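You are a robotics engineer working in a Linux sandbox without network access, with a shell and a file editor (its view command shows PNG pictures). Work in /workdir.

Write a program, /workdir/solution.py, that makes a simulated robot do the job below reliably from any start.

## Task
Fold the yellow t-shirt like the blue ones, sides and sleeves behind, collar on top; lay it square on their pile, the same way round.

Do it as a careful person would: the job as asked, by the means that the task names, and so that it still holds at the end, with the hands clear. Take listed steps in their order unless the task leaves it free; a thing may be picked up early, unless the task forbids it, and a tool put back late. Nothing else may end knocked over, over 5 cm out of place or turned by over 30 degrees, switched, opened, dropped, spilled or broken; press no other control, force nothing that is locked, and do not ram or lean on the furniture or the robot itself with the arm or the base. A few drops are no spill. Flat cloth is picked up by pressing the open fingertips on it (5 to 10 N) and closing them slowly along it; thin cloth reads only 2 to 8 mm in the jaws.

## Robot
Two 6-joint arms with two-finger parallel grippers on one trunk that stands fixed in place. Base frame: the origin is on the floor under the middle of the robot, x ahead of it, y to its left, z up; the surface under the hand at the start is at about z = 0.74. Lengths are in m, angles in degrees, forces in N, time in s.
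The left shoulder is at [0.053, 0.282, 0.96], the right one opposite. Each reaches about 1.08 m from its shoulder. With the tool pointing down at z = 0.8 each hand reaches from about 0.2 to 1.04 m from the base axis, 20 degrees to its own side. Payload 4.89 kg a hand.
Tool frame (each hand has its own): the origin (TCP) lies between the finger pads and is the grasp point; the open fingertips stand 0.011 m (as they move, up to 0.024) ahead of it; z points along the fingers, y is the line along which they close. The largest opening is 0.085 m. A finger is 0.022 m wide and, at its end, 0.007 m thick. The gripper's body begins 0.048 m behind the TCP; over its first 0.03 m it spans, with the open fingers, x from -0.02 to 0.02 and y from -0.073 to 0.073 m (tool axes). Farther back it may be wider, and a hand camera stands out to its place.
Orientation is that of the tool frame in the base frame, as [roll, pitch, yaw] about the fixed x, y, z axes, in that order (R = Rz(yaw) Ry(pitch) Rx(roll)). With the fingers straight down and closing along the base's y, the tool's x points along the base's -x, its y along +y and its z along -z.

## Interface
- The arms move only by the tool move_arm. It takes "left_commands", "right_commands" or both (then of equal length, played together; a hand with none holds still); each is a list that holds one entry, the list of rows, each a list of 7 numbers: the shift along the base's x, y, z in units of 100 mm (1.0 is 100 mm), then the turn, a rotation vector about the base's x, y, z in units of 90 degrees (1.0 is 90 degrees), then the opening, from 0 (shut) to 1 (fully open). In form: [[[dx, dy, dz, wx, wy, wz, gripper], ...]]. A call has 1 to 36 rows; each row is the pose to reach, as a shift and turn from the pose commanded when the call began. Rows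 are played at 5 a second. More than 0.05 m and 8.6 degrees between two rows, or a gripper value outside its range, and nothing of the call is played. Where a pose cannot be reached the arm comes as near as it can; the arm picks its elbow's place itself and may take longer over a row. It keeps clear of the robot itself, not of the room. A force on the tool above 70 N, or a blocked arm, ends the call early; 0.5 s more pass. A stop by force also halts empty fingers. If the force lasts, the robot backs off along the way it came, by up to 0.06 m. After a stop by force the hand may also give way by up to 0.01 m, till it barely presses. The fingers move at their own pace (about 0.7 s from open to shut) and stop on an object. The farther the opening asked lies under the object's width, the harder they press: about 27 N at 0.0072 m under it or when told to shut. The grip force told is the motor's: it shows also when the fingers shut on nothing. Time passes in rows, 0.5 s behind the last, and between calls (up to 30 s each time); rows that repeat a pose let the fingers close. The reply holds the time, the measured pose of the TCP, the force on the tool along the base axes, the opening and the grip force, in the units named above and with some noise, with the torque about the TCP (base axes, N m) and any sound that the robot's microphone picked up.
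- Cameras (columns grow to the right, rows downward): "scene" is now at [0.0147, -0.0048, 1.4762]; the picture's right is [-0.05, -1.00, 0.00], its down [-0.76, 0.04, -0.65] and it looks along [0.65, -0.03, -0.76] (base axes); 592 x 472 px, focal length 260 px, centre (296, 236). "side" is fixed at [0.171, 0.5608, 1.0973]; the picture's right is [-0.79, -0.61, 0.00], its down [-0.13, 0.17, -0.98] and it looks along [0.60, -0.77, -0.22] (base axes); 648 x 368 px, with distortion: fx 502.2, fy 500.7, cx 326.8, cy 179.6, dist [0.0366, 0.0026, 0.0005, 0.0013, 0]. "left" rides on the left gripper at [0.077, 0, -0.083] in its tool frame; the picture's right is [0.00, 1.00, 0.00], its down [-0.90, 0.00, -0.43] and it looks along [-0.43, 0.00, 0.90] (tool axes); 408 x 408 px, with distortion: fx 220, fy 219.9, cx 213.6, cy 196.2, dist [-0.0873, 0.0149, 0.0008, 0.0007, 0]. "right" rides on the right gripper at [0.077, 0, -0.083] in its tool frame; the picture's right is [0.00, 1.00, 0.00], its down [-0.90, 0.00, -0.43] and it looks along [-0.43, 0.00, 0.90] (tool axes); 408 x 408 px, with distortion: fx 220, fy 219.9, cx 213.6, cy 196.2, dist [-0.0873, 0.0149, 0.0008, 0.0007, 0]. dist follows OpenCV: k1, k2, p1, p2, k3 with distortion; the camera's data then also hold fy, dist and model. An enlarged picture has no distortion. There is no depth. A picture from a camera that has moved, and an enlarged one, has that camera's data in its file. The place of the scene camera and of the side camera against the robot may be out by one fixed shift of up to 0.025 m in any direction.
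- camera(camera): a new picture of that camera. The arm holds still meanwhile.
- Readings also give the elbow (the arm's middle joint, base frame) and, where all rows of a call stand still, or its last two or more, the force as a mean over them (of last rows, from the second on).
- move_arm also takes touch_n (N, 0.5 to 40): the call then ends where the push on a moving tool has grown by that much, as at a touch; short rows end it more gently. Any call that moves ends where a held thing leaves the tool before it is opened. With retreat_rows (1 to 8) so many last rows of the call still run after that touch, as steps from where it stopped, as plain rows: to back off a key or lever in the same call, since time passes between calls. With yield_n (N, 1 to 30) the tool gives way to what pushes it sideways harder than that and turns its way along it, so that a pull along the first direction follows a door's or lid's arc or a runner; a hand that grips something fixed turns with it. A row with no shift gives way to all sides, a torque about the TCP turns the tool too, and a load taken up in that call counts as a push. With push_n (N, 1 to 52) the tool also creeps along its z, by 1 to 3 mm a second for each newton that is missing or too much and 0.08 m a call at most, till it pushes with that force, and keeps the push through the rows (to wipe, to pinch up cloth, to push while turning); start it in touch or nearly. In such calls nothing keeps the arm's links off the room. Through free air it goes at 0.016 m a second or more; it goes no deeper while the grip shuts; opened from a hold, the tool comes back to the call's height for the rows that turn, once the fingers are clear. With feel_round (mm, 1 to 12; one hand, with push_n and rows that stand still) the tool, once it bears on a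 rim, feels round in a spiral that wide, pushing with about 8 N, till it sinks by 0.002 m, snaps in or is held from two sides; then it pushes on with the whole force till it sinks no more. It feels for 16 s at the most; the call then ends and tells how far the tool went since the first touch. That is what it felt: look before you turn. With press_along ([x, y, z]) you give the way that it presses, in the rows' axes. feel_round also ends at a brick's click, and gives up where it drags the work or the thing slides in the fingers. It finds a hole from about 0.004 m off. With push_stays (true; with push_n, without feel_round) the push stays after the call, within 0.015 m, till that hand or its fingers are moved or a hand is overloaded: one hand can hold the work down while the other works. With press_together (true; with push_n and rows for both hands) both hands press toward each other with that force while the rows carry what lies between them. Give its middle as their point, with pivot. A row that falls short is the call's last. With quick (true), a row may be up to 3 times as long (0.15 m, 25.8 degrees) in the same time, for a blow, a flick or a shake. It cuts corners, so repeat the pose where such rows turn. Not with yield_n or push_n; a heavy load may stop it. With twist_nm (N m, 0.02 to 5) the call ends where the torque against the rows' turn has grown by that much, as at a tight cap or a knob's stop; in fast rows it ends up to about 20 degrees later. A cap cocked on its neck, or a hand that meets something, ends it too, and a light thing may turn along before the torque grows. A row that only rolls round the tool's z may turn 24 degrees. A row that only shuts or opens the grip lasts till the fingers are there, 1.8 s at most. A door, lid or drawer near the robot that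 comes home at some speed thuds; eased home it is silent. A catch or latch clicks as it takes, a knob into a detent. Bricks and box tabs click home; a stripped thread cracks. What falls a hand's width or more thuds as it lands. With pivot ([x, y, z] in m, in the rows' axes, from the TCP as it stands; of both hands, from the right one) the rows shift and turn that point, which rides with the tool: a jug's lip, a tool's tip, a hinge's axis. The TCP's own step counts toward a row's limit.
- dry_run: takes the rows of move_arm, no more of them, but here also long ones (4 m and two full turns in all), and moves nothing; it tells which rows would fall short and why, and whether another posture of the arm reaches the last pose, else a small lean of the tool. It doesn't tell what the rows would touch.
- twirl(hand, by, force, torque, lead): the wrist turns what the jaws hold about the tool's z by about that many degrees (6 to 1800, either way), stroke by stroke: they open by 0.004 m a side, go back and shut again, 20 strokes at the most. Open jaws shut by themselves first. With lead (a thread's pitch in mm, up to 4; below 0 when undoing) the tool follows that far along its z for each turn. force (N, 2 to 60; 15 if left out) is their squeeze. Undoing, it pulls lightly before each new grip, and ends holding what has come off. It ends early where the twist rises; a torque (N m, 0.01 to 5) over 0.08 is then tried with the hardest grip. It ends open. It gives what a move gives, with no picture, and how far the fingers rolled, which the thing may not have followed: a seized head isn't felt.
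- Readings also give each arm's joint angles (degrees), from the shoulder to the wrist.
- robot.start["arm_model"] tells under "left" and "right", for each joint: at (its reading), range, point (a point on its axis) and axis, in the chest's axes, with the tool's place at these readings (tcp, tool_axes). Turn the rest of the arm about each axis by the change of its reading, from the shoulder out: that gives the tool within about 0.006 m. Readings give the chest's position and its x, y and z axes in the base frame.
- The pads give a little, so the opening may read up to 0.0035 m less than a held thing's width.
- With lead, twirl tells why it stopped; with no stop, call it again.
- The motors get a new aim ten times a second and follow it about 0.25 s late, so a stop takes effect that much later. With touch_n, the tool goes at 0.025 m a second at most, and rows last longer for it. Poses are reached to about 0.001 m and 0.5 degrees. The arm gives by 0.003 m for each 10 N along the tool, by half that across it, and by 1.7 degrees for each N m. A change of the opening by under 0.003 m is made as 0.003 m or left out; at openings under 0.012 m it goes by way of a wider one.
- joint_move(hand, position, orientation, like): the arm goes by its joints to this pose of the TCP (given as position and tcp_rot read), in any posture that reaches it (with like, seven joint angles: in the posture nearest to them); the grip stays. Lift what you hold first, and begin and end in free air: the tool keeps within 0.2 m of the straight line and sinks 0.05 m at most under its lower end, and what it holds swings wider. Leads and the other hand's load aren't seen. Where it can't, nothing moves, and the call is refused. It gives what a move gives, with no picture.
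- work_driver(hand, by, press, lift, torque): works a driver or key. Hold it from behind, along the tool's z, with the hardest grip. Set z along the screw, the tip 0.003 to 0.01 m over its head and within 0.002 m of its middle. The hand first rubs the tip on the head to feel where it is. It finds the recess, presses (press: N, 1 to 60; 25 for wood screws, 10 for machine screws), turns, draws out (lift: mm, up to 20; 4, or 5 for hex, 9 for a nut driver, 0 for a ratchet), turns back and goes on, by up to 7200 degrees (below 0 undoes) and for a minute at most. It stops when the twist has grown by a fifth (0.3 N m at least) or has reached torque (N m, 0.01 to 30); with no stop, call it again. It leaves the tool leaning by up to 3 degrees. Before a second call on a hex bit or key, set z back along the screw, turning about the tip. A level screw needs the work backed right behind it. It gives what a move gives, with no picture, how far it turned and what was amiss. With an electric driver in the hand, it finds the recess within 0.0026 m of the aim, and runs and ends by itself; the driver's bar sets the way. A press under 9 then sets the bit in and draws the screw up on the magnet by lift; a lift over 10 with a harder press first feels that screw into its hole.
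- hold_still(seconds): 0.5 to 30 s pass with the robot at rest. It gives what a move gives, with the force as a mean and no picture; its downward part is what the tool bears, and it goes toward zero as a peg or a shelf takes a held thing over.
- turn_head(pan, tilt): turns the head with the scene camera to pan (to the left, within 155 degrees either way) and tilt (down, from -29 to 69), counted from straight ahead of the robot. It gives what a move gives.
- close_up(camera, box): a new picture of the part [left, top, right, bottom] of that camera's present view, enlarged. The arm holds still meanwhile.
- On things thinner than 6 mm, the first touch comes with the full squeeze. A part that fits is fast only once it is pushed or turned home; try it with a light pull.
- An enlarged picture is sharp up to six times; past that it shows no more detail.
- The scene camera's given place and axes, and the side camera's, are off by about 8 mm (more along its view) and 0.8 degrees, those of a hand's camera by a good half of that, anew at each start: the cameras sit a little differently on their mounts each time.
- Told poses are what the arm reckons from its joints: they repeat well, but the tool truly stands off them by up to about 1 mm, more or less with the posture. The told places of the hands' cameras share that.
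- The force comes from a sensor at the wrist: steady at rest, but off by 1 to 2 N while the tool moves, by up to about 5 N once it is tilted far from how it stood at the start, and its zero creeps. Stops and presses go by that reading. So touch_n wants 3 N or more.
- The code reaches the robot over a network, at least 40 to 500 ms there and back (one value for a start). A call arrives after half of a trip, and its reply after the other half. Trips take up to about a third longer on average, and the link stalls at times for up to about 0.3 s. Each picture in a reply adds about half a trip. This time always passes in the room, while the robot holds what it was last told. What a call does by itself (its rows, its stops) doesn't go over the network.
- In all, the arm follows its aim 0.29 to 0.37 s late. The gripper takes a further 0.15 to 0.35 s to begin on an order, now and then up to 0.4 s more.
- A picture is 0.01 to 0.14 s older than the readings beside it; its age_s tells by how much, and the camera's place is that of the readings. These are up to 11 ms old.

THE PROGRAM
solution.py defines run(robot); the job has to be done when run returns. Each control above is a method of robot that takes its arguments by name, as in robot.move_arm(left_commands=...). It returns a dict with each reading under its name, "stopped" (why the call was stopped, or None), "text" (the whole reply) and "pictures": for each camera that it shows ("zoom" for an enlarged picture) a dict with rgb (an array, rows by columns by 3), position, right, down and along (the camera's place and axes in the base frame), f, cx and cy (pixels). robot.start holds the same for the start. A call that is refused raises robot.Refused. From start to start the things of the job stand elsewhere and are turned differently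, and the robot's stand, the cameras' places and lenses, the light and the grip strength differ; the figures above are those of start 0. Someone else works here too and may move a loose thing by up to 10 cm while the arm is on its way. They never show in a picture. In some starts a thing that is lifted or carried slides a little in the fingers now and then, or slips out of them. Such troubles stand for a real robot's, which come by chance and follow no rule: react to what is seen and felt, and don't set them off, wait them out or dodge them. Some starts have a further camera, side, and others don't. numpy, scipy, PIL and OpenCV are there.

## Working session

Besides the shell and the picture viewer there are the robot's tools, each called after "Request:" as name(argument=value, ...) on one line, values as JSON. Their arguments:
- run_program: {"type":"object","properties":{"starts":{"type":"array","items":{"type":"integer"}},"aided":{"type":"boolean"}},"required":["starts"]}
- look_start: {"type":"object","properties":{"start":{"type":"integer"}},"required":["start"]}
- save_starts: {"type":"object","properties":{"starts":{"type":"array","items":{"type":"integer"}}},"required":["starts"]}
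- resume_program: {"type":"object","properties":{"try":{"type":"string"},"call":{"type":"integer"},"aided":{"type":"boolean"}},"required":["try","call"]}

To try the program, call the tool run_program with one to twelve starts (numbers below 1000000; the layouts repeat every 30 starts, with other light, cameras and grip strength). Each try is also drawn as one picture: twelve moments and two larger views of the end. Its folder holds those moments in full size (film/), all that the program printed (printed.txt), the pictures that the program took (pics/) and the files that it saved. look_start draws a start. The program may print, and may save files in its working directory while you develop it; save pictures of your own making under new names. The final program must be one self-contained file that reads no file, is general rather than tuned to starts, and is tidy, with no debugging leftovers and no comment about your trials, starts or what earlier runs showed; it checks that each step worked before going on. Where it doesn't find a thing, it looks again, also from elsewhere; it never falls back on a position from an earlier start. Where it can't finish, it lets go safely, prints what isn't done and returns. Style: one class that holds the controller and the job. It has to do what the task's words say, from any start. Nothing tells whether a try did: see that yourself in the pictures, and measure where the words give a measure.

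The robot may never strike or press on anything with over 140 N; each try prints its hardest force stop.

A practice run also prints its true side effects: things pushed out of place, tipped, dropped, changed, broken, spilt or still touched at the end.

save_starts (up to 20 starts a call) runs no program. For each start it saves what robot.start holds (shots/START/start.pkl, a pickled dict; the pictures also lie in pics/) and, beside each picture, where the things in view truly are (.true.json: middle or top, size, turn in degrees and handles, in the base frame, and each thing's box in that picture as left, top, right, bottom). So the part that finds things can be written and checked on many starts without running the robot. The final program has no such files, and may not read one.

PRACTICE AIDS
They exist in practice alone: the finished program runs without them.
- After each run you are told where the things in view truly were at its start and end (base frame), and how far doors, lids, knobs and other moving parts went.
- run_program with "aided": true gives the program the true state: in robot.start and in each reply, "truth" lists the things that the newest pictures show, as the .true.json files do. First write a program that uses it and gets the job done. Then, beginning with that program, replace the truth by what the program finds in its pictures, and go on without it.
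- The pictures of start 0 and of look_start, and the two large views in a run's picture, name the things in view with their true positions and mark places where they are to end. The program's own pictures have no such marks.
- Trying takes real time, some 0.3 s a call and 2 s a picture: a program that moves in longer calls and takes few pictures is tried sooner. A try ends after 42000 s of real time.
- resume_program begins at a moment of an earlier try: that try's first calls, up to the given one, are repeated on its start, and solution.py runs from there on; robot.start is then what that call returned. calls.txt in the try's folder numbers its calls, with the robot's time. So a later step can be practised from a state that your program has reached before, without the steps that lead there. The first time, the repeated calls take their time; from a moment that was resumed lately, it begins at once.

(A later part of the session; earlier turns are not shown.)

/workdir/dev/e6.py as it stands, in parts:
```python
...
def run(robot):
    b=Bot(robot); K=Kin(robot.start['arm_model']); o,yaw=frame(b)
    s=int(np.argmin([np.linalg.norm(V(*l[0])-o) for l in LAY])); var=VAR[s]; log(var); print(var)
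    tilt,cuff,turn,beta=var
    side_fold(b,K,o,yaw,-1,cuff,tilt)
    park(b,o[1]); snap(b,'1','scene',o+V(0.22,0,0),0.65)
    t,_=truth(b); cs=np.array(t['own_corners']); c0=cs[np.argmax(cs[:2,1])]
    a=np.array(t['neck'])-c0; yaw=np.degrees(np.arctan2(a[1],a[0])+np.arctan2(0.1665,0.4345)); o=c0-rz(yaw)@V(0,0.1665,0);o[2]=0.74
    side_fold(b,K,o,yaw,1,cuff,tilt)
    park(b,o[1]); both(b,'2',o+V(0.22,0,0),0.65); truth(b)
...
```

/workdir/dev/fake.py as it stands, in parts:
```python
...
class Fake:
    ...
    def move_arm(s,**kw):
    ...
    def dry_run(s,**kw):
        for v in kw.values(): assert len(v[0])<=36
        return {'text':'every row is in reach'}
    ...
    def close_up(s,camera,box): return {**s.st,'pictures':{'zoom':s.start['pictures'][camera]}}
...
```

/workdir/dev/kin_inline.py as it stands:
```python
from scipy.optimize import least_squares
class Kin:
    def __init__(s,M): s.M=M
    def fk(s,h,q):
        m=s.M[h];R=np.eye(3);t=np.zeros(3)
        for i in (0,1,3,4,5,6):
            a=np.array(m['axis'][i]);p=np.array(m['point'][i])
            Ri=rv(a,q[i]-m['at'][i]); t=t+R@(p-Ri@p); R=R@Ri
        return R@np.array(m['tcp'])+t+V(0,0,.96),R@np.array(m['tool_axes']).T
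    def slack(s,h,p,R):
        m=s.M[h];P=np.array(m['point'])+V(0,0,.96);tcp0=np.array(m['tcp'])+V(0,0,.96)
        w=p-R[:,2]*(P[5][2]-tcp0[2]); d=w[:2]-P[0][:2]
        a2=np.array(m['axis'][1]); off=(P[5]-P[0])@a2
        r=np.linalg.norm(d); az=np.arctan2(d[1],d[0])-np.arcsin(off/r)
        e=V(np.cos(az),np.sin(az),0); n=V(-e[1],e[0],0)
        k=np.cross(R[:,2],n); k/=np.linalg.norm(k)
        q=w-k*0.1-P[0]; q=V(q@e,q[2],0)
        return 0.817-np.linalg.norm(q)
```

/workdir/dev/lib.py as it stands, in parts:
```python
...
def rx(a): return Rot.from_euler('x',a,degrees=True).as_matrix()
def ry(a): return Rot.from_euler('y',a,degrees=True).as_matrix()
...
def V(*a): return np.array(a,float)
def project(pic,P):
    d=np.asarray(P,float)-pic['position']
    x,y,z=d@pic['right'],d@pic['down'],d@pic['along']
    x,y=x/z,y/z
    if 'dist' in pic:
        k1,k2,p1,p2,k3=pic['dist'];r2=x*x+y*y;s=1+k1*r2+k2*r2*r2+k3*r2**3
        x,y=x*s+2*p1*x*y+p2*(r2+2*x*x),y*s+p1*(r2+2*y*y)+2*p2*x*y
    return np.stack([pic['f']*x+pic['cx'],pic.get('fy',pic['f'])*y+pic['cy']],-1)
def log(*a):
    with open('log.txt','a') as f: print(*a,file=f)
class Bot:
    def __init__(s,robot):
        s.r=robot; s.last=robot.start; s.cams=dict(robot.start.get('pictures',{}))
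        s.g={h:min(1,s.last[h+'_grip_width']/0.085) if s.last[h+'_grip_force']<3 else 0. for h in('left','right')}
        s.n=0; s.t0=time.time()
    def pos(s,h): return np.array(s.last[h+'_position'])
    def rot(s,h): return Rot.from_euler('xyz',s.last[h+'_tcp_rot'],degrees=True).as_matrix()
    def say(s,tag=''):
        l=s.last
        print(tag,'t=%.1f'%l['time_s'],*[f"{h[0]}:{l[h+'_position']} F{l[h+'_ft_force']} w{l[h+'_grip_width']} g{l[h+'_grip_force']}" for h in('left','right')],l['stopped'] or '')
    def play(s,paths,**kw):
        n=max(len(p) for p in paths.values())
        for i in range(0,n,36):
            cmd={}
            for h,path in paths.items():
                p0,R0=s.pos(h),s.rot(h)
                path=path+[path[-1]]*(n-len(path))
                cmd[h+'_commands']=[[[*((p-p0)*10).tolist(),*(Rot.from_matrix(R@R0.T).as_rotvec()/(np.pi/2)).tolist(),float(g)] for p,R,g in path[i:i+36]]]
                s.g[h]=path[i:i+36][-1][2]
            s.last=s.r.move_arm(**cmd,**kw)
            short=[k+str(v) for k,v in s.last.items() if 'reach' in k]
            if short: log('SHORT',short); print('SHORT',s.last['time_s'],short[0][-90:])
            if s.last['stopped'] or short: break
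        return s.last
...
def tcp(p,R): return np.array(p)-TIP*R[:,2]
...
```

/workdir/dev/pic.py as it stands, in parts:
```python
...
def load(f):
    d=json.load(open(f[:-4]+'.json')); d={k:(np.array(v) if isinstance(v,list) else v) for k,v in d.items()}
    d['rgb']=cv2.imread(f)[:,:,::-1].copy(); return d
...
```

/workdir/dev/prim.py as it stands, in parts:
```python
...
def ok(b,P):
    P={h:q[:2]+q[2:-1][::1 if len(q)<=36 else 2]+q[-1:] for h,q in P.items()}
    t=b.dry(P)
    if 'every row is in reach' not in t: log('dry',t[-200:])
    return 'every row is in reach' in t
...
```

View /workdir/dev/m.png

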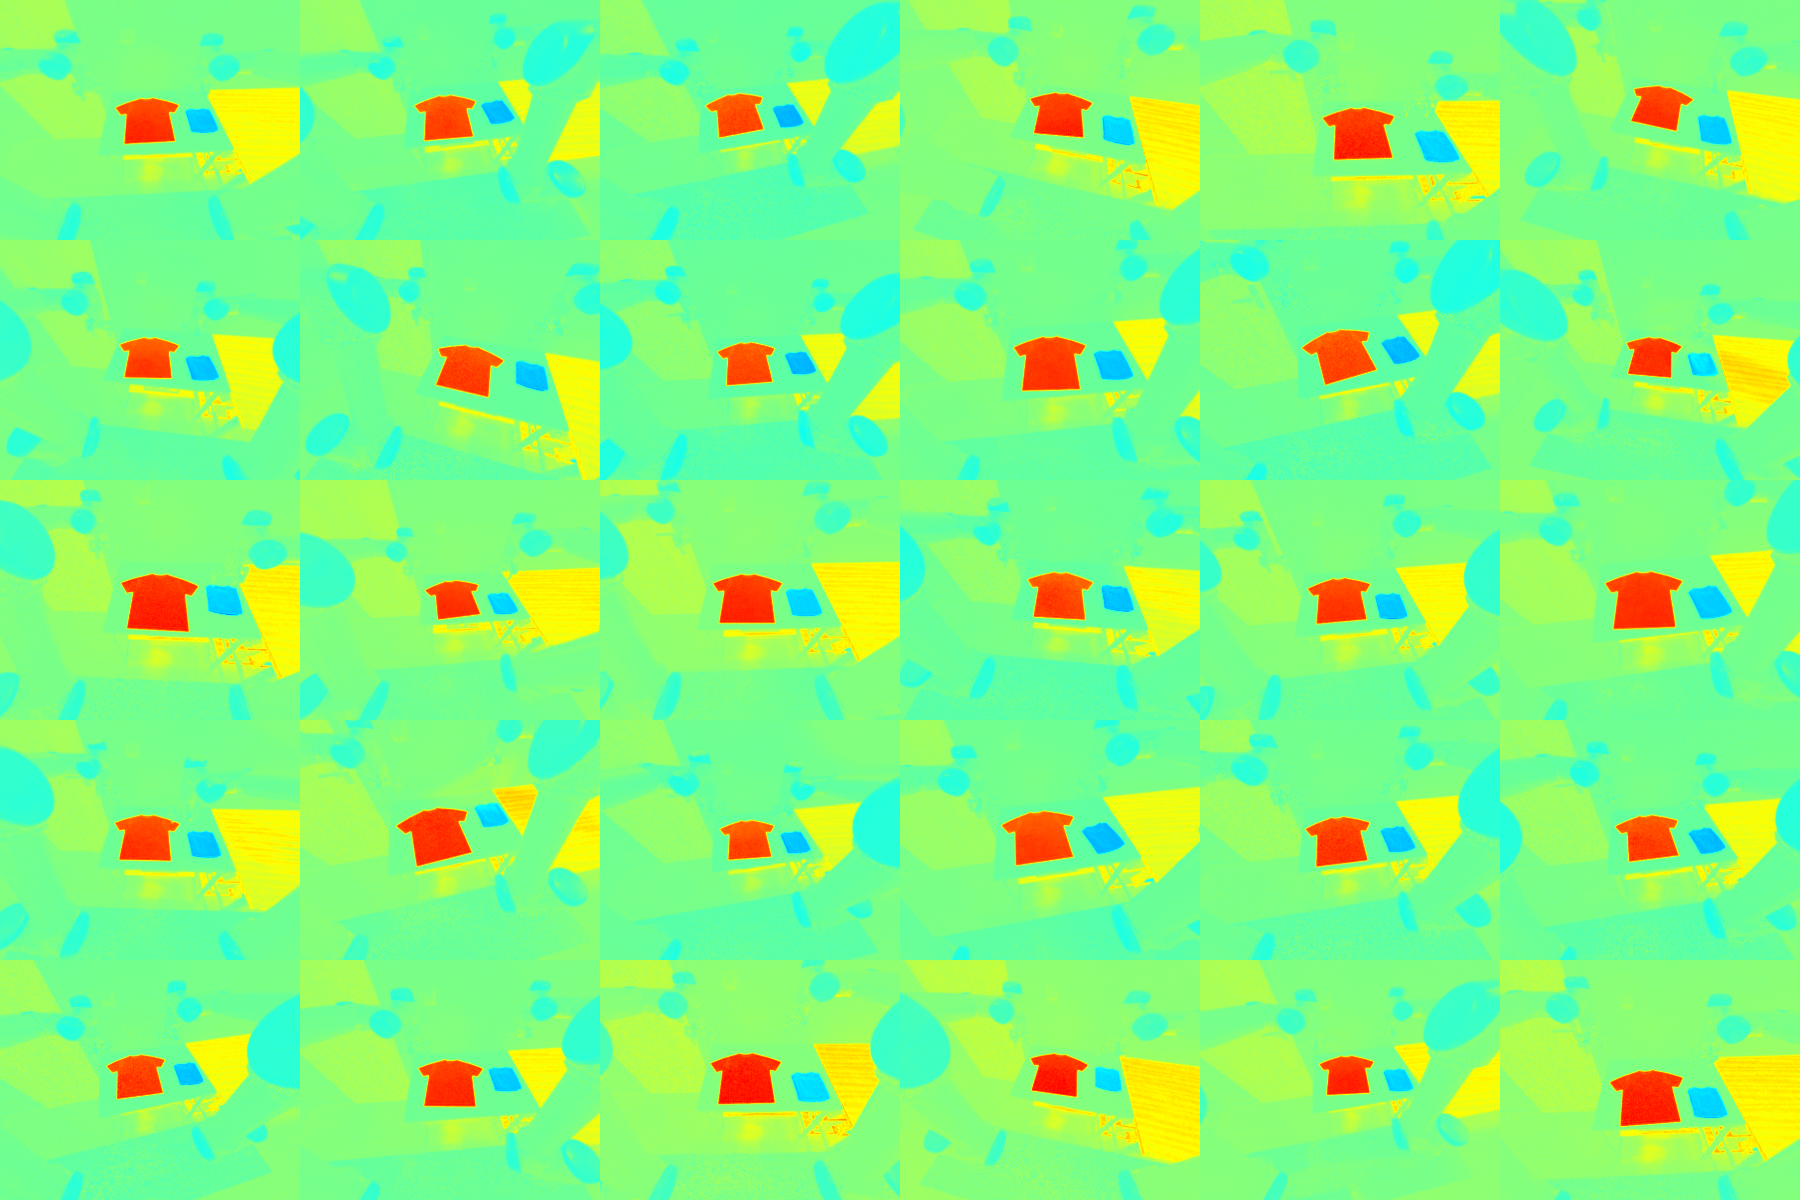

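```bash
mkdir -p /workdir/dev && cd /workdir && cat > dev/main.py <<'E'
"""Fold the yellow t-shirt like the blue ones and lay it on their pile.

The shirt lies face down. Both sides are folded onto its back and the hem is brought up to the collar. The packet is
turned round on the table, picked up by its fold and laid over onto the pile, so that the collar comes out on top.
"""
from itertools import product
from types import SimpleNamespace

import cv2
import numpy as np
from scipy.optimize import least_squares
from scipy.spatial import cKDTree
from scipy.spatial.transform import Rotation

AHEAD, LEFT, UP = np.eye(3)
DOWN = np.diag([-1.0, 1.0, -1.0])   # tool axes with the fingers down and the camera toward the robot
HANDS = {'left': 1, 'right': -1}
TABLE = 0.74
TIP = 0.024                         # shut fingertips ahead of the TCP
JAWS = 0.085
ROWS = 36
TRIES = 4


def unit(vector):
    return vector / np.linalg.norm(vector)


def turn(axis, degrees):
    return Rotation.from_rotvec(unit(axis) * np.radians(degrees)).as_matrix()


def heading(direction):
    return np.degrees(np.arctan2(direction[1], direction[0]))


def at_height(point, z):
    return np.array([point[0], point[1], z])


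class ShirtFolder:
    """Controller and job.

    A pose is (fingertip point, tool axes, opening in m), a path is a list of poses, and a grip is the pose for a
    pinch with the outward direction of the edge to be pinched. An outline is an array of points in the base frame.
    """

    HEM_ALLOWANCE = 0.002           # a fold's loop takes up cloth, so its hinge lies this far outside its edge
    SLEEVE_ALLOWANCE = 0.011
    HALF_ALLOWANCE = 0.012
    CUFF = 0.6                      # where the cuff is pinched, from its lower to its upper corner
    SIDE_TILT = 30
    OVERSHOOT = 0.01
    HANG_PITCH = 40

    def __init__(self, robot):
        self.robot = robot
        self.state = robot.start
        self.arms = robot.start['arm_model']
        self.scene = robot.start['pictures']['scene']
        self.errors = {'scene': np.zeros(6), 'right': np.zeros(6)}
        self.opening = {hand: JAWS for hand in HANDS}
        tip, axes, _ = self.pose('right')
        self.lens = (np.array(robot.start['pictures']['right']['position']) - tip) @ axes
        self.shirt = self.packet = self.pile = None

    # ---------------------------------------------------------------- moving

    def pose(self, hand):
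        axes = Rotation.from_euler('xyz', self.state[hand + '_tcp_rot'], degrees=True).as_matrix()
        return np.array(self.state[hand + '_position']) + TIP * axes[:, 2], axes, self.opening[hand]

    def commands(self, paths):
        commands = {}
        for hand, path in paths.items():
            tip0, axes0, _ = self.pose(hand)
            commands[hand + '_commands'] = [[
                [*(10 * (tip - tip0 - TIP * (axes - axes0)[:, 2])).tolist(),
                 *(Rotation.from_matrix(axes @ axes0.T).as_rotvec() / (np.pi / 2)).tolist(),
                 float(opening / JAWS)] for tip, axes, opening in path]]
        return commands

    def play(self, paths, **options):
        """Play paths of equal length; tell whether the hands got to their ends."""
        for first in range(0, max(map(len, paths.values())), ROWS):
            part = {hand: path[first:first + ROWS] for hand, path in paths.items()}
            self.state = self.robot.move_arm(**self.commands(part), **options)
            if self.state['stopped'] or any('out of reach' in key for key in self.state):
                self.opening.update({hand: min(JAWS, max(0, self.state[hand + '_grip_width']))
                                     for hand, path in part.items() if path[0][2] or path[-1][2]})
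                return False
            self.opening.update({hand: path[-1][2] for hand, path in part.items()})
        return True

    def go(self, goals, rows=1):
        """Move straight to the goal poses. Turns are reckoned from DOWN, which keeps the wrists off their ends."""
        ends = {hand: [np.array([*tip, *Rotation.from_matrix(axes @ DOWN).as_rotvec(), opening])
                       for tip, axes, opening in (self.pose(hand), goal)] for hand, goal in goals.items()}
        for start, end in ends.values():
            rows = max(rows, int(np.linalg.norm((end - start)[:3]) / 0.044) + 1,
                       int(np.degrees(np.linalg.norm((end - start)[3:6])) / 8) + 1)
        return self.play({hand: [(row[:3], Rotation.from_rotvec(row[3:6]).as_matrix() @ DOWN, row[6])
                                 for row in np.linspace(start, end, rows + 1)[1:]]
                          for hand, (start, end) in ends.items()})

    def aside(self, hand, place):
        """A pose high up beside a place, out of the way of the other hand and of the scene camera."""
        side = HANDS[hand]
        return np.array([0.52, side * max(side * place[1] + 0.36, 0.3), TABLE + 0.2]), DOWN, self.opening[hand]

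    def park(self, place):
        self.go({hand: self.aside(hand, place) for hand in HANDS})

    def slack(self, hand, tip, axes):
        """How far the arm is from being stretched out, with the fingertips at this pose."""
        chest = np.array(self.state['chest position'])
        points, arm = np.array(self.arms[hand]['point']), self.arms[hand]
        across, pointing = np.array(arm['axis'][1]), np.array(arm['tool_axes'][2])
        length = lambda a, b: np.linalg.norm(np.cross(points[b] - points[a], across))
        wrist = tip - chest - points[0] - axes[:, 2] * (TIP + (np.array(arm['tcp']) - points[5]) @ pointing)
        offset = np.clip((points[5] - points[0]) @ across / np.linalg.norm(wrist[:2]), -1, 1)
        plane = turn(UP, heading(wrist) - np.degrees(np.arcsin(offset)))[:, 1]
        joint = wrist - length(5, 6) * 0 - unit(np.cross(axes[:, 2], plane)) * np.linalg.norm(
            np.cross(points[6] - points[5], pointing))
        return length(1, 3) + length(3, 4) - np.linalg.norm(np.cross(joint, plane))

    def feasible(self, grips, paths):
        """Whether the hands can come down to their grips, follow their paths and let go."""
        whole = {hand: [(tip + 0.06 * UP, axes, 0), (tip, axes, 0)] + paths[hand] + self.release(paths[hand][-1])
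                 for hand, ((tip, axes, _), _) in grips.items()}
        if min(self.slack(hand, tip, axes) for hand in whole for tip, axes, _ in whole[hand]) < 0.008:
            return False
        step = max(map(len, whole.values())) // (ROWS - 3) + 1
        thinned = {hand: path[:2] + path[2:-1:step] + path[-1:] for hand, path in whole.items()}
        return 'every row is in reach' in self.robot.dry_run(**self.commands(thinned))['text']

    # ---------------------------------------------------------------- seeing

    def camera(self, name, picture, error=None):
        """Place, axes, lens matrix and distortion of a picture's camera, corrected for how it sits on its mount."""
        error = self.errors[name] if error is None else error
        axes = np.column_stack([picture['right'], picture['down'], picture['along']])
        lens = np.array([[picture['f'], 0, picture['cx']], [0, picture.get('fy', picture['f']), picture['cy']],
                         [0, 0, 1]], float)
        return (picture['position'] + axes @ error[:3], axes @ Rotation.from_rotvec(error[3:]).as_matrix(), lens,
                np.array(picture.get('dist', np.zeros(5)), float))

    def ground(self, name, picture, pixels, z, error=None):
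        """The points at height z that the pixels show."""
        place, axes, lens, distortion = self.camera(name, picture, error)
        flat = cv2.undistortPoints(pixels.reshape(-1, 1, 2), lens, distortion).reshape(-1, 2)
        rays = np.column_stack([flat, np.ones(len(flat))]) @ axes.T
        return place + rays * ((z - place[2]) / np.minimum(rays[:, 2:], -0.05))

    @staticmethod
    def contour(picture, colour):
        """The pixels round the main patch of the yellow or the blue cloth, or None."""
        logs = np.log(cv2.GaussianBlur(picture['rgb'], (3, 3), 0) + 10.0)
        tint = logs[..., :2] - logs[..., 1:]
        grey = (np.abs(tint).max(axis=2) < 0.15) & (logs[..., 1] > np.log(80))
        if grey.any():
            tint -= np.median(tint[grey], axis=0)
        strength = tint @ {'yellow': (-1.6, 1.6), 'blue': (1.0, -3.3)}[colour]
        mask = cv2.morphologyEx(np.uint8(strength > 0.55), cv2.MORPH_OPEN, np.ones((3, 3), np.uint8))
        count, labels = cv2.connectedComponents(mask)
        cores = np.bincount(labels[(strength > 0.75) & (mask > 0)], minlength=count)
        if cores.max() < 300:
            return None
        contours, _ = cv2.findContours(np.uint8(labels == cores.argmax()), cv2.RETR_EXTERNAL, cv2.CHAIN_APPROX_NONE)
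        return cv2.blur(max(contours, key=len).reshape(-1, 2).astype(float), (1, 3)) + 0.5

    @staticmethod
    def unhidden(picture, pixels):
        """Which pixels of a contour lie neither at the picture's border nor at a finger."""
        hidden = np.uint8(picture['rgb'].max(axis=2) < 45)
        hidden = cv2.morphologyEx(hidden, cv2.MORPH_OPEN, np.ones((7, 7), np.uint8))
        hidden[[0, -1]] = hidden[:, [0, -1]] = 1
        return cv2.dilate(hidden, np.ones((9, 9), np.uint8))[pixels[:, 1].astype(int), pixels[:, 0].astype(int)] == 0

    @staticmethod
    def middle(outline):
        return (outline.min(axis=0) + outline.max(axis=0)) / 2

    def zoom(self, place, size):
        """An enlarged scene picture of so wide a field round a place."""
        origin, axes, lens, _ = self.camera('scene', self.scene)
        seen = lens @ ((place - origin) @ axes)
        frame = np.array(self.scene['rgb'].shape[1::-1])
        half = frame / 2 * min(1, size * lens[0, 0] / seen[2] / frame[0])
        centre = np.clip(seen[:2] / seen[2], half, frame - half)
        box = [int(edge) for edge in (*(centre - half), *(centre + half))]
        return self.robot.close_up(camera='scene', box=box)['pictures']['zoom']

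    def peer(self, place, yaw=90):
        """A picture from the right hand's camera, held straight above a place or as near to that as it gets."""
        axes = turn(UP, yaw) @ DOWN @ turn(LEFT, 10)
        tip = at_height(place, TABLE + 0.39) - axes @ self.lens
        while self.slack('right', tip, axes) < 0.02:
            tip += 0.01 * unit(self.aside('right', 0 * UP)[0] - tip)
        self.go({'left': self.aside('left', tip), 'right': (tip, axes, JAWS)})
        self.state = self.robot.hold_still(seconds=0.5)
        return self.robot.camera(camera='right')['pictures']['right']

    def find(self, colour):
        """The rough place of the shirt or the pile: by the scene camera, else from above."""
        for spot in (None, None, (0.6, 0.0), (0.6, -0.35), (0.6, 0.25)):
            name = 'right' if spot else 'scene'
            picture = self.peer(spot) if spot else self.robot.camera(camera='scene')['pictures']['scene']
            pixels = self.contour(picture, colour)
            if pixels is not None:
                place = self.middle(self.ground(name, picture, pixels, TABLE))
                if 0.25 < place[0] < 1.1 and abs(place[1]) < 0.8:
                    return place
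            if not spot:
                self.park(0 * UP)
        raise RuntimeError(f'no {colour} shirt is to be seen')

    def from_ahead(self, place):
        """The yellow shirt's outline on the table, with the scene picture and the pixels that it comes from."""
        for _ in range(TRIES):
            self.park(place)
            picture = self.zoom(place, 0.85)
            pixels = self.contour(picture, 'yellow')
            if pixels is not None and self.unhidden(picture, pixels).mean() > 0.98:
                return self.ground('scene', picture, pixels, TABLE + 0.002), picture, pixels
            place = self.find('yellow')
        raise RuntimeError('the yellow shirt cannot be seen whole')

    def from_above(self, colour, place, z):
        """The outline of something folded, whose edges lie at about height z."""
        for attempt in range(TRIES):
            picture = self.peer(place)
            pixels = self.contour(picture, colour)
            if pixels is None:
                place = self.find(colour)
                continue
            outline = self.ground('right', picture, pixels, z)
            off = np.linalg.norm((self.middle(outline) - place)[:2])
            if off < 0.04 and (self.unhidden(picture, pixels).mean() > 0.95 or attempt):
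                return outline
            place = self.middle(outline)
        raise RuntimeError(f'the {colour} shirt cannot be seen whole')

    def moved(self, colour, outline, top):
        """Whether the scene camera shows that cloth outside the space over its outline, up to height top."""
        picture = self.zoom(self.middle(outline), 0.85)
        pixels = self.contour(picture, colour)
        if pixels is None:
            return False
        polygon = np.float32(outline[:, :2])
        if colour == 'blue' or top > TABLE + 0.02:
            polygon = cv2.convexHull(polygon)
        inside = [[cv2.pointPolygonTest(polygon, (float(x), float(y)), True)
                   for x, y, _ in self.ground('scene', picture, pixels[::4], z)] for z in np.linspace(TABLE, top, 5)]
        return np.mean(np.max(inside, axis=0) < -0.009) > 0.08

    def calibrate(self):
        """Find how the two cameras sit on their mounts, from views of the flat shirt that have to agree."""
        for _ in range(TRIES):
            outline, picture, pixels = self.from_ahead(self.find('yellow'))
            views = []
            for yaw, shift in ((-90, (-0.02, 0.06, 0)), (0, (-0.08, 0, 0)), (90, (-0.12, 0.04, 0)),
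                               (90, (0.02, -0.12, 0))):
                view = self.peer(self.middle(outline) + shift, yaw)
                seen = self.contour(view, 'yellow')
                if seen is not None:
                    seen = seen[self.unhidden(view, seen)][::4]
                    views += [(view, seen)] if len(seen) else []

            def misfit(errors, scale):
                reference = self.ground('scene', picture, pixels, TABLE + 0.002, errors[:6])
                normals = np.cross(np.roll(reference, 4, axis=0) - np.roll(reference, -4, axis=0), UP)
                normals /= np.linalg.norm(normals, axis=1, keepdims=True) + 1e-9
                points = np.vstack([self.ground('right', *view, TABLE + 0.002, errors[6:]) for view in views])
                nearest = cKDTree(reference).query(points)[1]
                gaps = np.sum((points - reference[nearest]) * normals[nearest], axis=1)
                spread = np.repeat([0.02, 0.015, 0.005, 0.008], 3)
                return np.r_[np.arctan(gaps / scale) * scale, 0.002 * errors / spread]

            errors = np.zeros(12)
            if len(views) > 2:
                for scale in (0.03, 0.008, 0.003):
                    fit = least_squares(misfit, errors, args=(scale,), x_scale=0.01, max_nfev=15)
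                    errors = fit.x
                if np.percentile(np.abs(fit.fun), 75) < 0.002:
                    self.errors = {'scene': errors[:6], 'right': errors[6:]}
                    return
        raise RuntimeError('the cameras do not agree on where the shirt lies')

    @staticmethod
    def align(model, outline, origin, yaw):
        """Origin and yaw, searched round the given ones, that lay the model's points on an outline; and the misfit."""
        tree = cKDTree(outline[:, :2])
        model = model[::max(1, len(model) // 120)]

        def gaps(pose):
            return tree.query((model @ turn(UP, pose[2]).T)[:, :2] + pose[:2])[0]

        steps = np.linspace(-0.12, 0.12, 13)
        guesses = np.array([*origin[:2], yaw]) + np.array(list(product(steps, steps, range(-24, 25, 8))))
        best = min(guesses, key=lambda pose: np.minimum(gaps(pose), 0.025).mean())
        for scale in (0.01, 0.003):
            best = least_squares(gaps, best, loss='cauchy', f_scale=scale, x_scale=(0.01, 0.01, 2)).x
        return at_height(best, origin[2]), best[2], np.median(gaps(best))

    @staticmethod
    def oblong(outline, axis):
        """Centre, axis, length and width of an oblong outline whose axis lies near the given one."""
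        for _ in range(4):
            across = np.cross(UP, axis)
            u, v = outline @ axis, outline @ across
            stations = u.min() + np.ptp(u) * np.linspace(0.15, 0.85, 15)
            bands = [v[np.argsort(np.abs(u - station))[:max(8, len(u) // 40)]] for station in stations]
            left, right = np.array([band.max() for band in bands]), np.array([band.min() for band in bands])
            centre = axis * (u.min() + u.max()) / 2 + across * np.mean(left + right) / 2
            axis = unit(axis + across * np.polyfit(stations, (left + right) / 2, 1)[0])
        return SimpleNamespace(outline=outline, centre=at_height(centre, TABLE), axis=axis, length=np.ptp(u),
                               across=np.cross(UP, axis), width=np.mean(left - right), span=np.ptp(v))

    @staticmethod
    def edge(box, out, offset):
        """The point of an oblong's end that faces out, so far to the left of its middle as seen along out."""
        across = np.cross(UP, out)
        points = box.outline - box.centre
        band = np.abs(points @ across - offset) < 0.01
        if not band.any():
            raise RuntimeError('the cloth is out of shape')
        return box.centre + across * offset + out * np.percentile(points[band & (points @ out > 0)] @ out, 70)

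    def measure_shirt(self, outline):
        """Frame (middle of the hem, yaw toward the collar), shape and sizes of the shirt as it lies flat."""
        points = (outline - self.middle(outline))[::3]
        moments = cv2.moments(np.float32(points[:, :2] * 1000))
        centre = np.array([moments['m10'], moments['m01'], 0]) / moments['m00'] / 1000
        tree = cKDTree(points - centre)
        mirrors = {yaw: turn(UP, 2 * yaw) @ np.diag([1, -1, 1]) for yaw in range(-90, 90, 2)}
        yaw = min(mirrors, key=lambda yaw: tree.query(tree.data @ mirrors[yaw].T)[0].mean())
        u, v, _ = (tree.data @ turn(UP, yaw)).T
        axis = turn(UP, yaw)[:, 0] * np.sign(u[np.abs(v).argmax()])
        u = outline @ axis
        body = self.oblong(outline[u < u.min() + 0.5 * np.ptp(u)], axis)
        origin, yaw = self.edge(body, -body.axis, 0), heading(body.axis)
        shape = (outline - origin) @ turn(UP, yaw) * (1, 1, 0)
        cuffs = {}
        for side in HANDS.values():
            sleeve = shape[side * shape[:, 1] > body.width / 2 + 0.015]
            if len(sleeve) < 20:
                raise RuntimeError('the yellow shirt does not lie spread out')
            lower, upper = sleeve[sleeve[:, 0].argmin()], sleeve[(side * sleeve[:, 1]).argmax()]
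            cuffs[side] = lower + self.CUFF * (upper - lower)
        self.shirt = SimpleNamespace(origin=origin, yaw=yaw, shape=shape, cuffs=cuffs, width=body.width,
                                     length=shape[:, 0].max())

    def measure_pile(self, place, top):
        """The pile as an oblong whose axis points to the collars, told by the notch of the neck."""
        outline = self.from_above('blue', place, top - 0.008)
        corners = cv2.boxPoints(cv2.minAreaRect(np.float32(outline[:, :2])))
        pile = self.oblong(outline, unit(at_height(max(np.diff(corners[:3], axis=0), key=np.linalg.norm), 0)))

        def notch(out):
            sides = [self.edge(pile, out, offset * pile.width) for offset in (-0.26, 0.26)]
            return (np.mean(sides, axis=0) - self.edge(pile, out, 0)) @ out

        self.pile = self.oblong(outline, max(pile.axis, -pile.axis, key=notch))
        self.pile.top = top

    def measure_packet(self, place, axis):
        self.packet = self.oblong(self.from_above('yellow', place, TABLE + 0.01), axis)

    # ---------------------------------------------------------------- handling cloth

    @staticmethod
    def grip(edge, out, camera, inset=0.025, opening=0.04, lean=3):
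        """A grip across an edge: one finger on the cloth, the other, a little lower, on the table beside it."""
        along = np.cross(UP, out)
        x = along * np.sign(along @ camera)
        axes = turn(along, lean) @ np.column_stack([x, np.cross(x, UP), -UP])
        return (at_height(edge, TABLE) + out * (opening / 2 - inset), axes, opening), out

    @staticmethod
    def shut(grip):
        """Where the fingertips of a grip will be once they have closed."""
        (tip, _, opening), out = grip
        return tip - out * (opening / 2 - 0.002) + 0.003 * UP

    @staticmethod
    def release(pose, opening=0.026):
        """A path that opens the jaws a little, draws them off the cloth and lifts them."""
        tip, axes, _ = pose
        upright = 0.3 * np.cross(axes[:, 2], -UP)
        return [(tip - axes[:, 2] * back + UP * rise, Rotation.from_rotvec(upright * share).as_matrix() @ axes, opening)
                for back, rise, share in ((0, 0, 0), (0, 0, 0), (0.007, 0.01, 0), (0.012, 0.028, 0.5), (0.012, 0.052, 1))]

    def let_go(self, hands, opening=0.026):
        self.play({hand: self.release(self.pose(hand), opening) for hand in hands})

    def holding(self, hand):
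        return self.opening[hand] == 0 and self.state[hand + '_grip_width'] > 0.0008

    def press(self, poses, clearance, force):
        """Come down from above to a clearance over the poses and creep on until the fingertips press."""
        for height, rows in ((0.07, 1), (clearance, 3)):
            if not self.go({hand: (tip + height * UP, axes, opening)
                            for hand, (tip, axes, opening) in poses.items()}, rows):
                return False
        for _ in range(6):
            self.play({hand: [self.pose(hand)] * 3 for hand in poses}, push_n=force)
            if min(self.state[hand + '_ft_force'][2] for hand in poses) > 2.5:
                return True
        return False

    def pinch(self, grips, outline, thickness):
        """Take hold of the cloth at the grips, unless it has been moved; the finger on the cloth stays in place."""
        if (self.press({hand: pose for hand, (pose, _) in grips.items()}, max(0.003, 0.3 * thickness), 7)
                and not self.moved('yellow', outline, TABLE + thickness)):
            self.play({hand: [(self.pose(hand)[0] - out * (opening - max(gap, 0.004)) / 2, axes, gap)
                              for gap in (*np.arange(opening - 0.006, 0.011, -0.006), 0, 0)]
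                       for hand, ((_, axes, opening), out) in grips.items()}, push_n=7)
            if all(map(self.holding, grips)):
                return True
        self.let_go(grips, 0.04)
        return False

    @staticmethod
    def arc(start, axes, out, hinge, rows, height, land, tilt, pitch=0, drag=0):
        """A path that lays a pinched edge over a hinge line, and on the way may drag all the cloth outward."""
        radius, path = (start - hinge) @ out, []
        for t in np.linspace(0, 1, rows + 1)[1:]:
            late = max(0, (t - 0.3) / 0.7)
            tip = (start + out * (radius * (np.cos(np.pi * t) - 1) + 0.004 * t + drag * min(1, t / 0.35))
                   + UP * (height * radius * np.sin(np.pi * t) + land * t))
            path.append((tip, turn(LEFT, -pitch * late) @ turn(np.cross(out, UP), tilt * late) @ axes, 0))
        return path + path[-1:]

    def lay(self, paths, opening=0.026):
        """Follow the paths with the cloth in hand and let go. A hand that still holds after a slip lays it back."""
        starts = {hand: self.pose(hand) for hand in paths}
        if not self.play(paths) and any(map(self.holding, paths)):
            hand = max(paths, key=self.holding)
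            done = int(np.argmin([np.linalg.norm(tip - self.pose(hand)[0]) for tip, _, _ in paths[hand]]))
            self.go({hand: path[done] for hand, path in paths.items()})
            self.play({hand: path[done::-1] + [starts[hand]] for hand, path in paths.items()})
        self.let_go(paths, opening)

    # ---------------------------------------------------------------- the job

    def survey(self):
        """Measure the pile, by sight and by a light touch on its top, and then the shirt."""
        self.calibrate()
        for _ in range(TRIES):
            self.measure_pile(self.find('blue'), TABLE + 0.04)
            tip, axes = at_height(self.pile.centre, TABLE + 0.11), self.pose('right')[1] @ turn(LEFT, -10)
            self.go({'right': (tip, axes, 0)})
            self.play({'right': [(tip - 0.003 * row * UP, axes, 0) for row in range(1, ROWS + 1)]}, touch_n=3)
            top = self.pose('right')[0][2]
            self.go({'right': (tip, axes, 0)})
            if top > TABLE + 0.008:
                self.measure_pile(self.pile.centre, top)
                return self.measure_shirt(self.from_ahead(self.find('yellow'))[0])
        raise RuntimeError('the top of the pile cannot be felt')

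    def track_shirt(self):
        """Follow the shirt by the parts of its outline that the first fold leaves alone; return what is seen."""
        shirt = self.shirt
        outline = self.from_ahead(shirt.origin + turn(UP, shirt.yaw)[:, 0] * shirt.length / 2)[0]
        origin, yaw, misfit = self.align(shirt.shape[shirt.shape[:, 1] > -0.05], outline, shirt.origin, shirt.yaw)
        if misfit < 0.004:
            shirt.origin, shirt.yaw = origin, yaw
        return outline

    def fold_side(self, side):
        """Fold one side with its sleeve onto the back: one hand at the hem's corner, the other at the cuff."""
        shirt, half = self.shirt, self.pile.width / 2
        far, near = ('left', 'right') if side > 0 else ('right', 'left')
        hem = np.array([0, side * (half + self.HEM_ALLOWANCE), 0])
        line = np.array([shirt.cuffs[side][0], side * (half + self.SLEEVE_ALLOWANCE), 0]) - hem
        for _ in range(TRIES):
            outline = self.track_shirt()
            frame = turn(UP, shirt.yaw)
            hinge, out = shirt.origin + frame @ hem, frame @ unit(np.cross(UP, line)) * side
            if np.max((outline - hinge) @ out) < 0.025:
                return
            edges = {near: np.array([0.027, side * shirt.width / 2, 0]), far: shirt.cuffs[side]}
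            edges = {hand: shirt.origin + frame @ edge for hand, edge in edges.items()}
            grips = {hand: self.grip(edge, out, -AHEAD) for hand, edge in edges.items()
                     if np.linalg.norm(outline - edge, axis=1).min() < 0.015}
            if not grips:
                break

            def paths(starts, drag, pitch):
                return {hand: self.arc(starts[hand], axes, out, hinge, 14, 0.8, 0.0135 + 0.0015 * side,
                                       self.SIDE_TILT, pitch, drag) for hand, ((_, axes, _), _) in grips.items()}

            ways = sorted(product(np.arange(0, 0.15, 0.01), (0, 8, 16)), key=lambda way: way[0] / 0.01 + way[1] / 8)
            way = self.choose(grips, paths, ways)
            if self.pinch(grips, outline, 0.004 if side < 0 else 0.01):
                self.lay(paths({hand: self.pose(hand)[0] for hand in grips}, *way))
        raise RuntimeError(f'the {far} side of the shirt did not fold')

    def choose(self, grips, paths, ways):
        """The first of the ways (further arguments of paths) that the arms can follow from their grips."""
        starts = {hand: self.shut(grip) for hand, grip in grips.items()}
        for way in ways:
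            if self.feasible(grips, paths(starts, *way)):
                return way
        raise RuntimeError('the arms cannot reach far enough')

    def fold_half(self):
        """Bring the hem up to the collar, after drawing the shirt as near as the arms need it."""
        axis = turn(UP, self.shirt.yaw)[:, 0]
        place = self.shirt.origin + axis * self.shirt.length / 2
        for _ in range(TRIES):
            self.measure_packet(place, axis)
            strip = self.packet
            place, axis = strip.centre, strip.axis
            if strip.length < self.pile.length + 0.025:
                return self.measure_packet(place, -axis) if strip.axis @ axis < 0 else None
            if strip.length < self.shirt.length - 0.04:
                break
            grips = {hand: self.grip(self.edge(strip, -axis, -side * (strip.width / 2 - 0.026)), -axis,
                                     side * strip.across, lean=4) for hand, side in HANDS.items()}
            hinge = place + axis * (strip.length / 2 - self.pile.length - self.HALF_ALLOWANCE)

            def paths(starts, drag):
                pulls = np.linspace(0, drag, int(np.ceil(drag / 0.03)) + 1)[1:]
                return {hand: [(starts[hand] - axis * pull + UP * min(0.015, pull / 4), axes, 0) for pull in pulls]
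                        + self.arc(starts[hand] - axis * drag, axes, -axis, hinge - axis * drag, 18, 0.7, 0.022, 30)
                        for hand, ((_, axes, _), _) in grips.items()}

            drag, = self.choose(grips, paths, product(np.arange(0, 0.3, 0.01)))
            if self.pinch(grips, strip.outline, 0.025):
                self.lay(paths({hand: self.pose(hand)[0] for hand in grips}, drag))
                place = hinge + axis * (self.pile.length / 2 - drag)
        raise RuntimeError('the shirt did not fold in half')

    def turn_packet(self):
        """Spin the packet on the table under two fingertips, until its fold points the way of the pile's collars."""
        for _ in range(TRIES):
            packet = self.packet
            angle = (heading(self.pile.axis) - heading(-packet.axis) + 90) % 360 - 90
            if abs(angle) < 15:
                return
            axes = turn(UP, heading(packet.axis)) @ DOWN
            axes = min((turn(UP, quarter) @ axes for quarter in (-90, 90)),
                       key=lambda axes: Rotation.from_matrix(turn(UP, angle / 2) @ axes @ DOWN).magnitude())
            axis = packet.axis
            if (self.press({'right': (packet.centre - 0.02 * axis, axes, JAWS)}, 0.006, 5)
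                    and not self.moved('yellow', packet.outline, TABLE + 0.045)):
                arm = self.pose('right')[0] - packet.centre
                for spins in np.split(np.linspace(0, angle, 29)[1:], 2):
                    z = self.pose('right')[0][2]
                    self.play({'right': [(at_height(packet.centre + turn(UP, spin) @ arm, z), turn(UP, spin) @ axes,
                                          JAWS) for spin in spins]}, push_n=5)
                axis = turn(UP, angle) @ axis
            tip, axes, _ = self.pose('right')
            self.go({'right': (tip + 0.08 * UP, axes, JAWS)}, 3)
            self.measure_packet(packet.centre, axis)
        raise RuntimeError('the folded shirt did not turn round')

    def carry_paths(self, grips, starts, pitch, roll, tilt):
        """Paths that lift the packet by its fold, hang it over the pile's far edge and lay it down toward the near one.

        They come in two parts, up to the hang and from there. The tools point ahead by pitch while the packet hangs
        and by tilt at the end; the tool that has to reach across also points sideways by roll.
        """
        packet, pile = self.packet, self.pile
        out = -packet.axis
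        fold = np.mean([self.edge(packet, out, side * 0.065) for side in HANDS.values()], axis=0)
        start = np.mean(list(starts.values()), axis=0)
        start -= packet.across * ((start - fold) @ packet.across)
        inset = (fold - start) @ out
        hang = packet.length - inset
        swing = (heading(pile.axis) - heading(out) + 180) % 360 - 180
        lifted = at_height(start - out * 0.7 * hang, pile.top + hang + 0.025)
        over = at_height(pile.centre + pile.axis * (packet.length / 2 + self.OVERSHOOT), lifted[2])
        landed = over - 0.045 * UP - 0.005 * pile.axis
        end = at_height(pile.centre - pile.axis * (packet.length / 2 - inset), pile.top + 0.012)

        # Each key: the point between the hands, the share of the swing, the pitch, the share of the roll.
        steps = lambda rows: np.linspace(0, 1, rows + 1)[1:]
        there = [(start + (lifted - start) * (t ** 1.5, t ** 1.5, t), 0, 0, 0) for t in steps(12)]
        there += [(lifted + (over - lifted) * (t + np.sin(np.pi * t / 2) ** 2) / 2, t, pitch * t, t ** 2)
                  for t in steps(int(np.linalg.norm(over - lifted) / 0.03) + 6)]
        down = [(over + (landed - over) * t, 1, pitch, 1) for t in steps(2)]
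        down += [(landed + (end - landed) * (t, t, t ** 1.15), 1, pitch + (tilt - pitch) * t, max(0, 1 - 1.5 * t))
                 for t in steps(14)]

        def path(hand, keys):
            (_, axes, _), _ = grips[hand]
            lean = -HANDS[hand] * roll * (HANDS[hand] * pile.centre[1] < 0)
            offset = packet.across * ((starts[hand] - start) @ packet.across)
            return [(point + turn(UP, swing * share) @ offset, turn(UP, swing * share)
                     @ turn(np.cross(out, UP), ahead) @ turn(out, lean * rolled) @ axes, 0)
                    for point, share, ahead, rolled in keys]

        return [{hand: path(hand, keys) for hand in grips} for keys in (there, down)]

    def follow_pile(self):
        """Update the pile's place from the scene camera, for when it is moved while both hands are full."""
        pile = self.pile
        picture = self.zoom(pile.centre, 0.85)
        pixels = self.contour(picture, 'blue')
        eye = self.camera('scene', picture)[0]
        rim = pile.outline[::4] * (1, 1, 0) + (pile.top - 0.008) * UP
        foot = eye + (rim * (1, 1, 0) + TABLE * UP - eye) * (eye[2] - rim[0, 2]) / (eye[2] - TABLE)
        hull = cv2.convexHull(np.float32(np.vstack([rim, foot])[:, :2]))[:, 0]
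        model = np.vstack([np.linspace(a, b, int(np.linalg.norm(b - a) / 0.004) + 1, endpoint=False)
                           for a, b in zip(hull, np.roll(hull, -1, axis=0))])
        model = np.column_stack([model - pile.centre[:2], np.zeros(len(model))])
        centre, yaw, misfit = self.align(model, self.ground('scene', picture, pixels, rim[0, 2]), pile.centre, 0)
        if misfit < 0.006:
            self.pile = self.oblong((pile.outline - pile.centre) @ turn(UP, yaw).T + centre, turn(UP, yaw) @ pile.axis)
            self.pile.top = pile.top

    def stack(self):
        """Carry the packet over to the pile and lay it there, collar up."""
        for _ in range(TRIES):
            self.measure_pile(self.pile.centre, self.pile.top)
            self.turn_packet()
            packet, out = self.packet, -self.packet.axis
            grips = {hand: self.grip(self.edge(packet, out, side * (packet.width / 2 - 0.024)), out,
                                     side * np.cross(UP, out), 0.03, 0.055, 8) for hand, side in HANDS.items()}

            def whole(starts, *way):
                there, down = self.carry_paths(grips, starts, *way)
                return {hand: there[hand] + down[hand] for hand in grips}

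            ways = sorted(product(self.HANG_PITCH + np.array([0, 15, -15]), range(0, 45, 5), (35, 25, 15, 5)),
                          key=lambda way: way[1] + abs(way[0] - self.HANG_PITCH) / 4 - way[2] / 2)
            way = self.choose(grips, whole, ways)
            if self.pinch(grips, packet.outline, 0.045):
                starts = {hand: self.pose(hand)[0] for hand in grips}
                there, down = self.carry_paths(grips, starts, *way)
                if self.play(there):
                    if self.moved('blue', self.pile.outline, self.pile.top):
                        self.follow_pile()
                        down = self.carry_paths(grips, starts, *way)[1]
                        self.go({hand: path[0] for hand, path in down.items()}, 6)
                    self.play(down)
                    return self.let_go(grips, 0.034)
                self.let_go(grips)
            self.measure_packet(packet.centre, packet.axis)
        raise RuntimeError('the folded shirt could not be picked up')

    def check(self):
        """Compare the shirt on top with the pile under it."""
        pile = self.pile
        shirt = self.oblong(self.from_above('yellow', pile.centre, pile.top + 0.01), pile.axis)
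        off = max(np.max(shirt.outline @ out) - np.max(pile.outline @ out) for out in
                  (pile.axis, -pile.axis, pile.across, -pile.across))
        size = max(abs(shirt.length - pile.length), abs(shirt.width - pile.width))
        if max(off, size) > 0.025:
            raise RuntimeError(f'the shirt lies on the pile, but {max(off, size):.3f} m off its edges or size')

    def work(self):
        try:
            self.survey()
            self.fold_side(-1)
            self.fold_side(1)
            self.fold_half()
            self.stack()
            self.check()
            print('The yellow shirt lies folded on the pile.')
        except (RuntimeError, self.robot.Refused) as trouble:
            print('Not done:', trouble)
        self.park(0 * UP)


def run(robot):
    ShirtFolder(robot).work()
E
python3 - <<'E'
import pickle,sys,numpy as np
sys.path.insert(0,'/workdir/dev')
st=pickle.load(open('/workdir/shots/3/start.pkl','rb'))
print({k:v for k,v in st.items() if k not in('pictures','arm_model','text')})
print({k:(type(v).__name__, getattr(v,'dtype',None)) for k,v in st['pictures']['right'].items()})
import main
class R: start=st
f=main.ShirtFolder(R)
exec(open('/workdir/dev/lib.py').read()); exec(open('/workdir/dev/kin_inline.py').read())
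K=Kin(st['arm_model'])
for h in('left','right'):
  for p,R in((V(.7,-.3,.9),DOWN),(V(.7,-.3,.9),ry(-40)@DOWN),(V(.8,.1,.75),rx(20)@DOWN)):
    print(K.slack(h,tcp(p,R),R),f.slack(h,p,R))
print(f.lens)
E
```

```text
{'stopped': None, 'time_s': 0.0, 'left_position': [0.5057, 0.2431, 1.0453], 'left_tcp_rot': [180.0, 0.1, 179.9], 'left_ft_force': [0.0, 0.0, 0.0], 'left_moment': [0.0, 0.0, 0.0], 'left_grip_width': 0.0851, 'left_grip_force': 0.0, 'left_joint angles': [5.4, -2.6, 0.0, 107.0, 104.5, 90.0, 5.4], 'left_elbow': [0.04, 0.415, 1.385], 'right_position': [0.6116, -0.1552, 1.0727], 'right_tcp_rot': [-180.0, 0.0, -180.0], 'right_ft_force': [0.0, 0.0, 0.0], 'right_moment': [0.0, 0.0, 0.0], 'right_grip_width': 0.0851, 'right_grip_force': 0.0, 'right_joint angles': [13.0, 14.9, 0.0, 83.4, 98.3, 90.0, 13.0], 'right_elbow': [0.1649, -0.3889, 1.3711], 'chest position': [-0.0, 0.0002, 0.9601], 'chest axes': [[1.0, 0.0, 0.0], [0.0, 1.0, 0.0], [0.0, 0.0, 1.0]], 'head pan, tilt': [12.8, 51.3]}
{'position': ('ndarray', dtype('float64')), 'right': ('ndarray', dtype('float64')), 'down': ('ndarray', dtype('float64')), 'along': ('ndarray', dtype('float64')), 'f': ('float', None), 'cx': ('float', None), 'cy': ('float', None), 'fy': ('float', None), 'dist': ('ndarray', dtype('float64')), 'model': ('str', None), 'age_s': ('float', None), 'rgb': ('ndarray', dtype('uint8'))}
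-0.06143832424774487 -0.061594194266367586
0.04949279550158825 0.04938966569441794
0.0786133433472328 0.0784886028414441
0.24164632484944082 0.24169409047006218
0.4203627024206867 0.4204693619424359
0.07085882749492711 0.07097581253957419
[ 0.0769 -0.0007 -0.1066]
```

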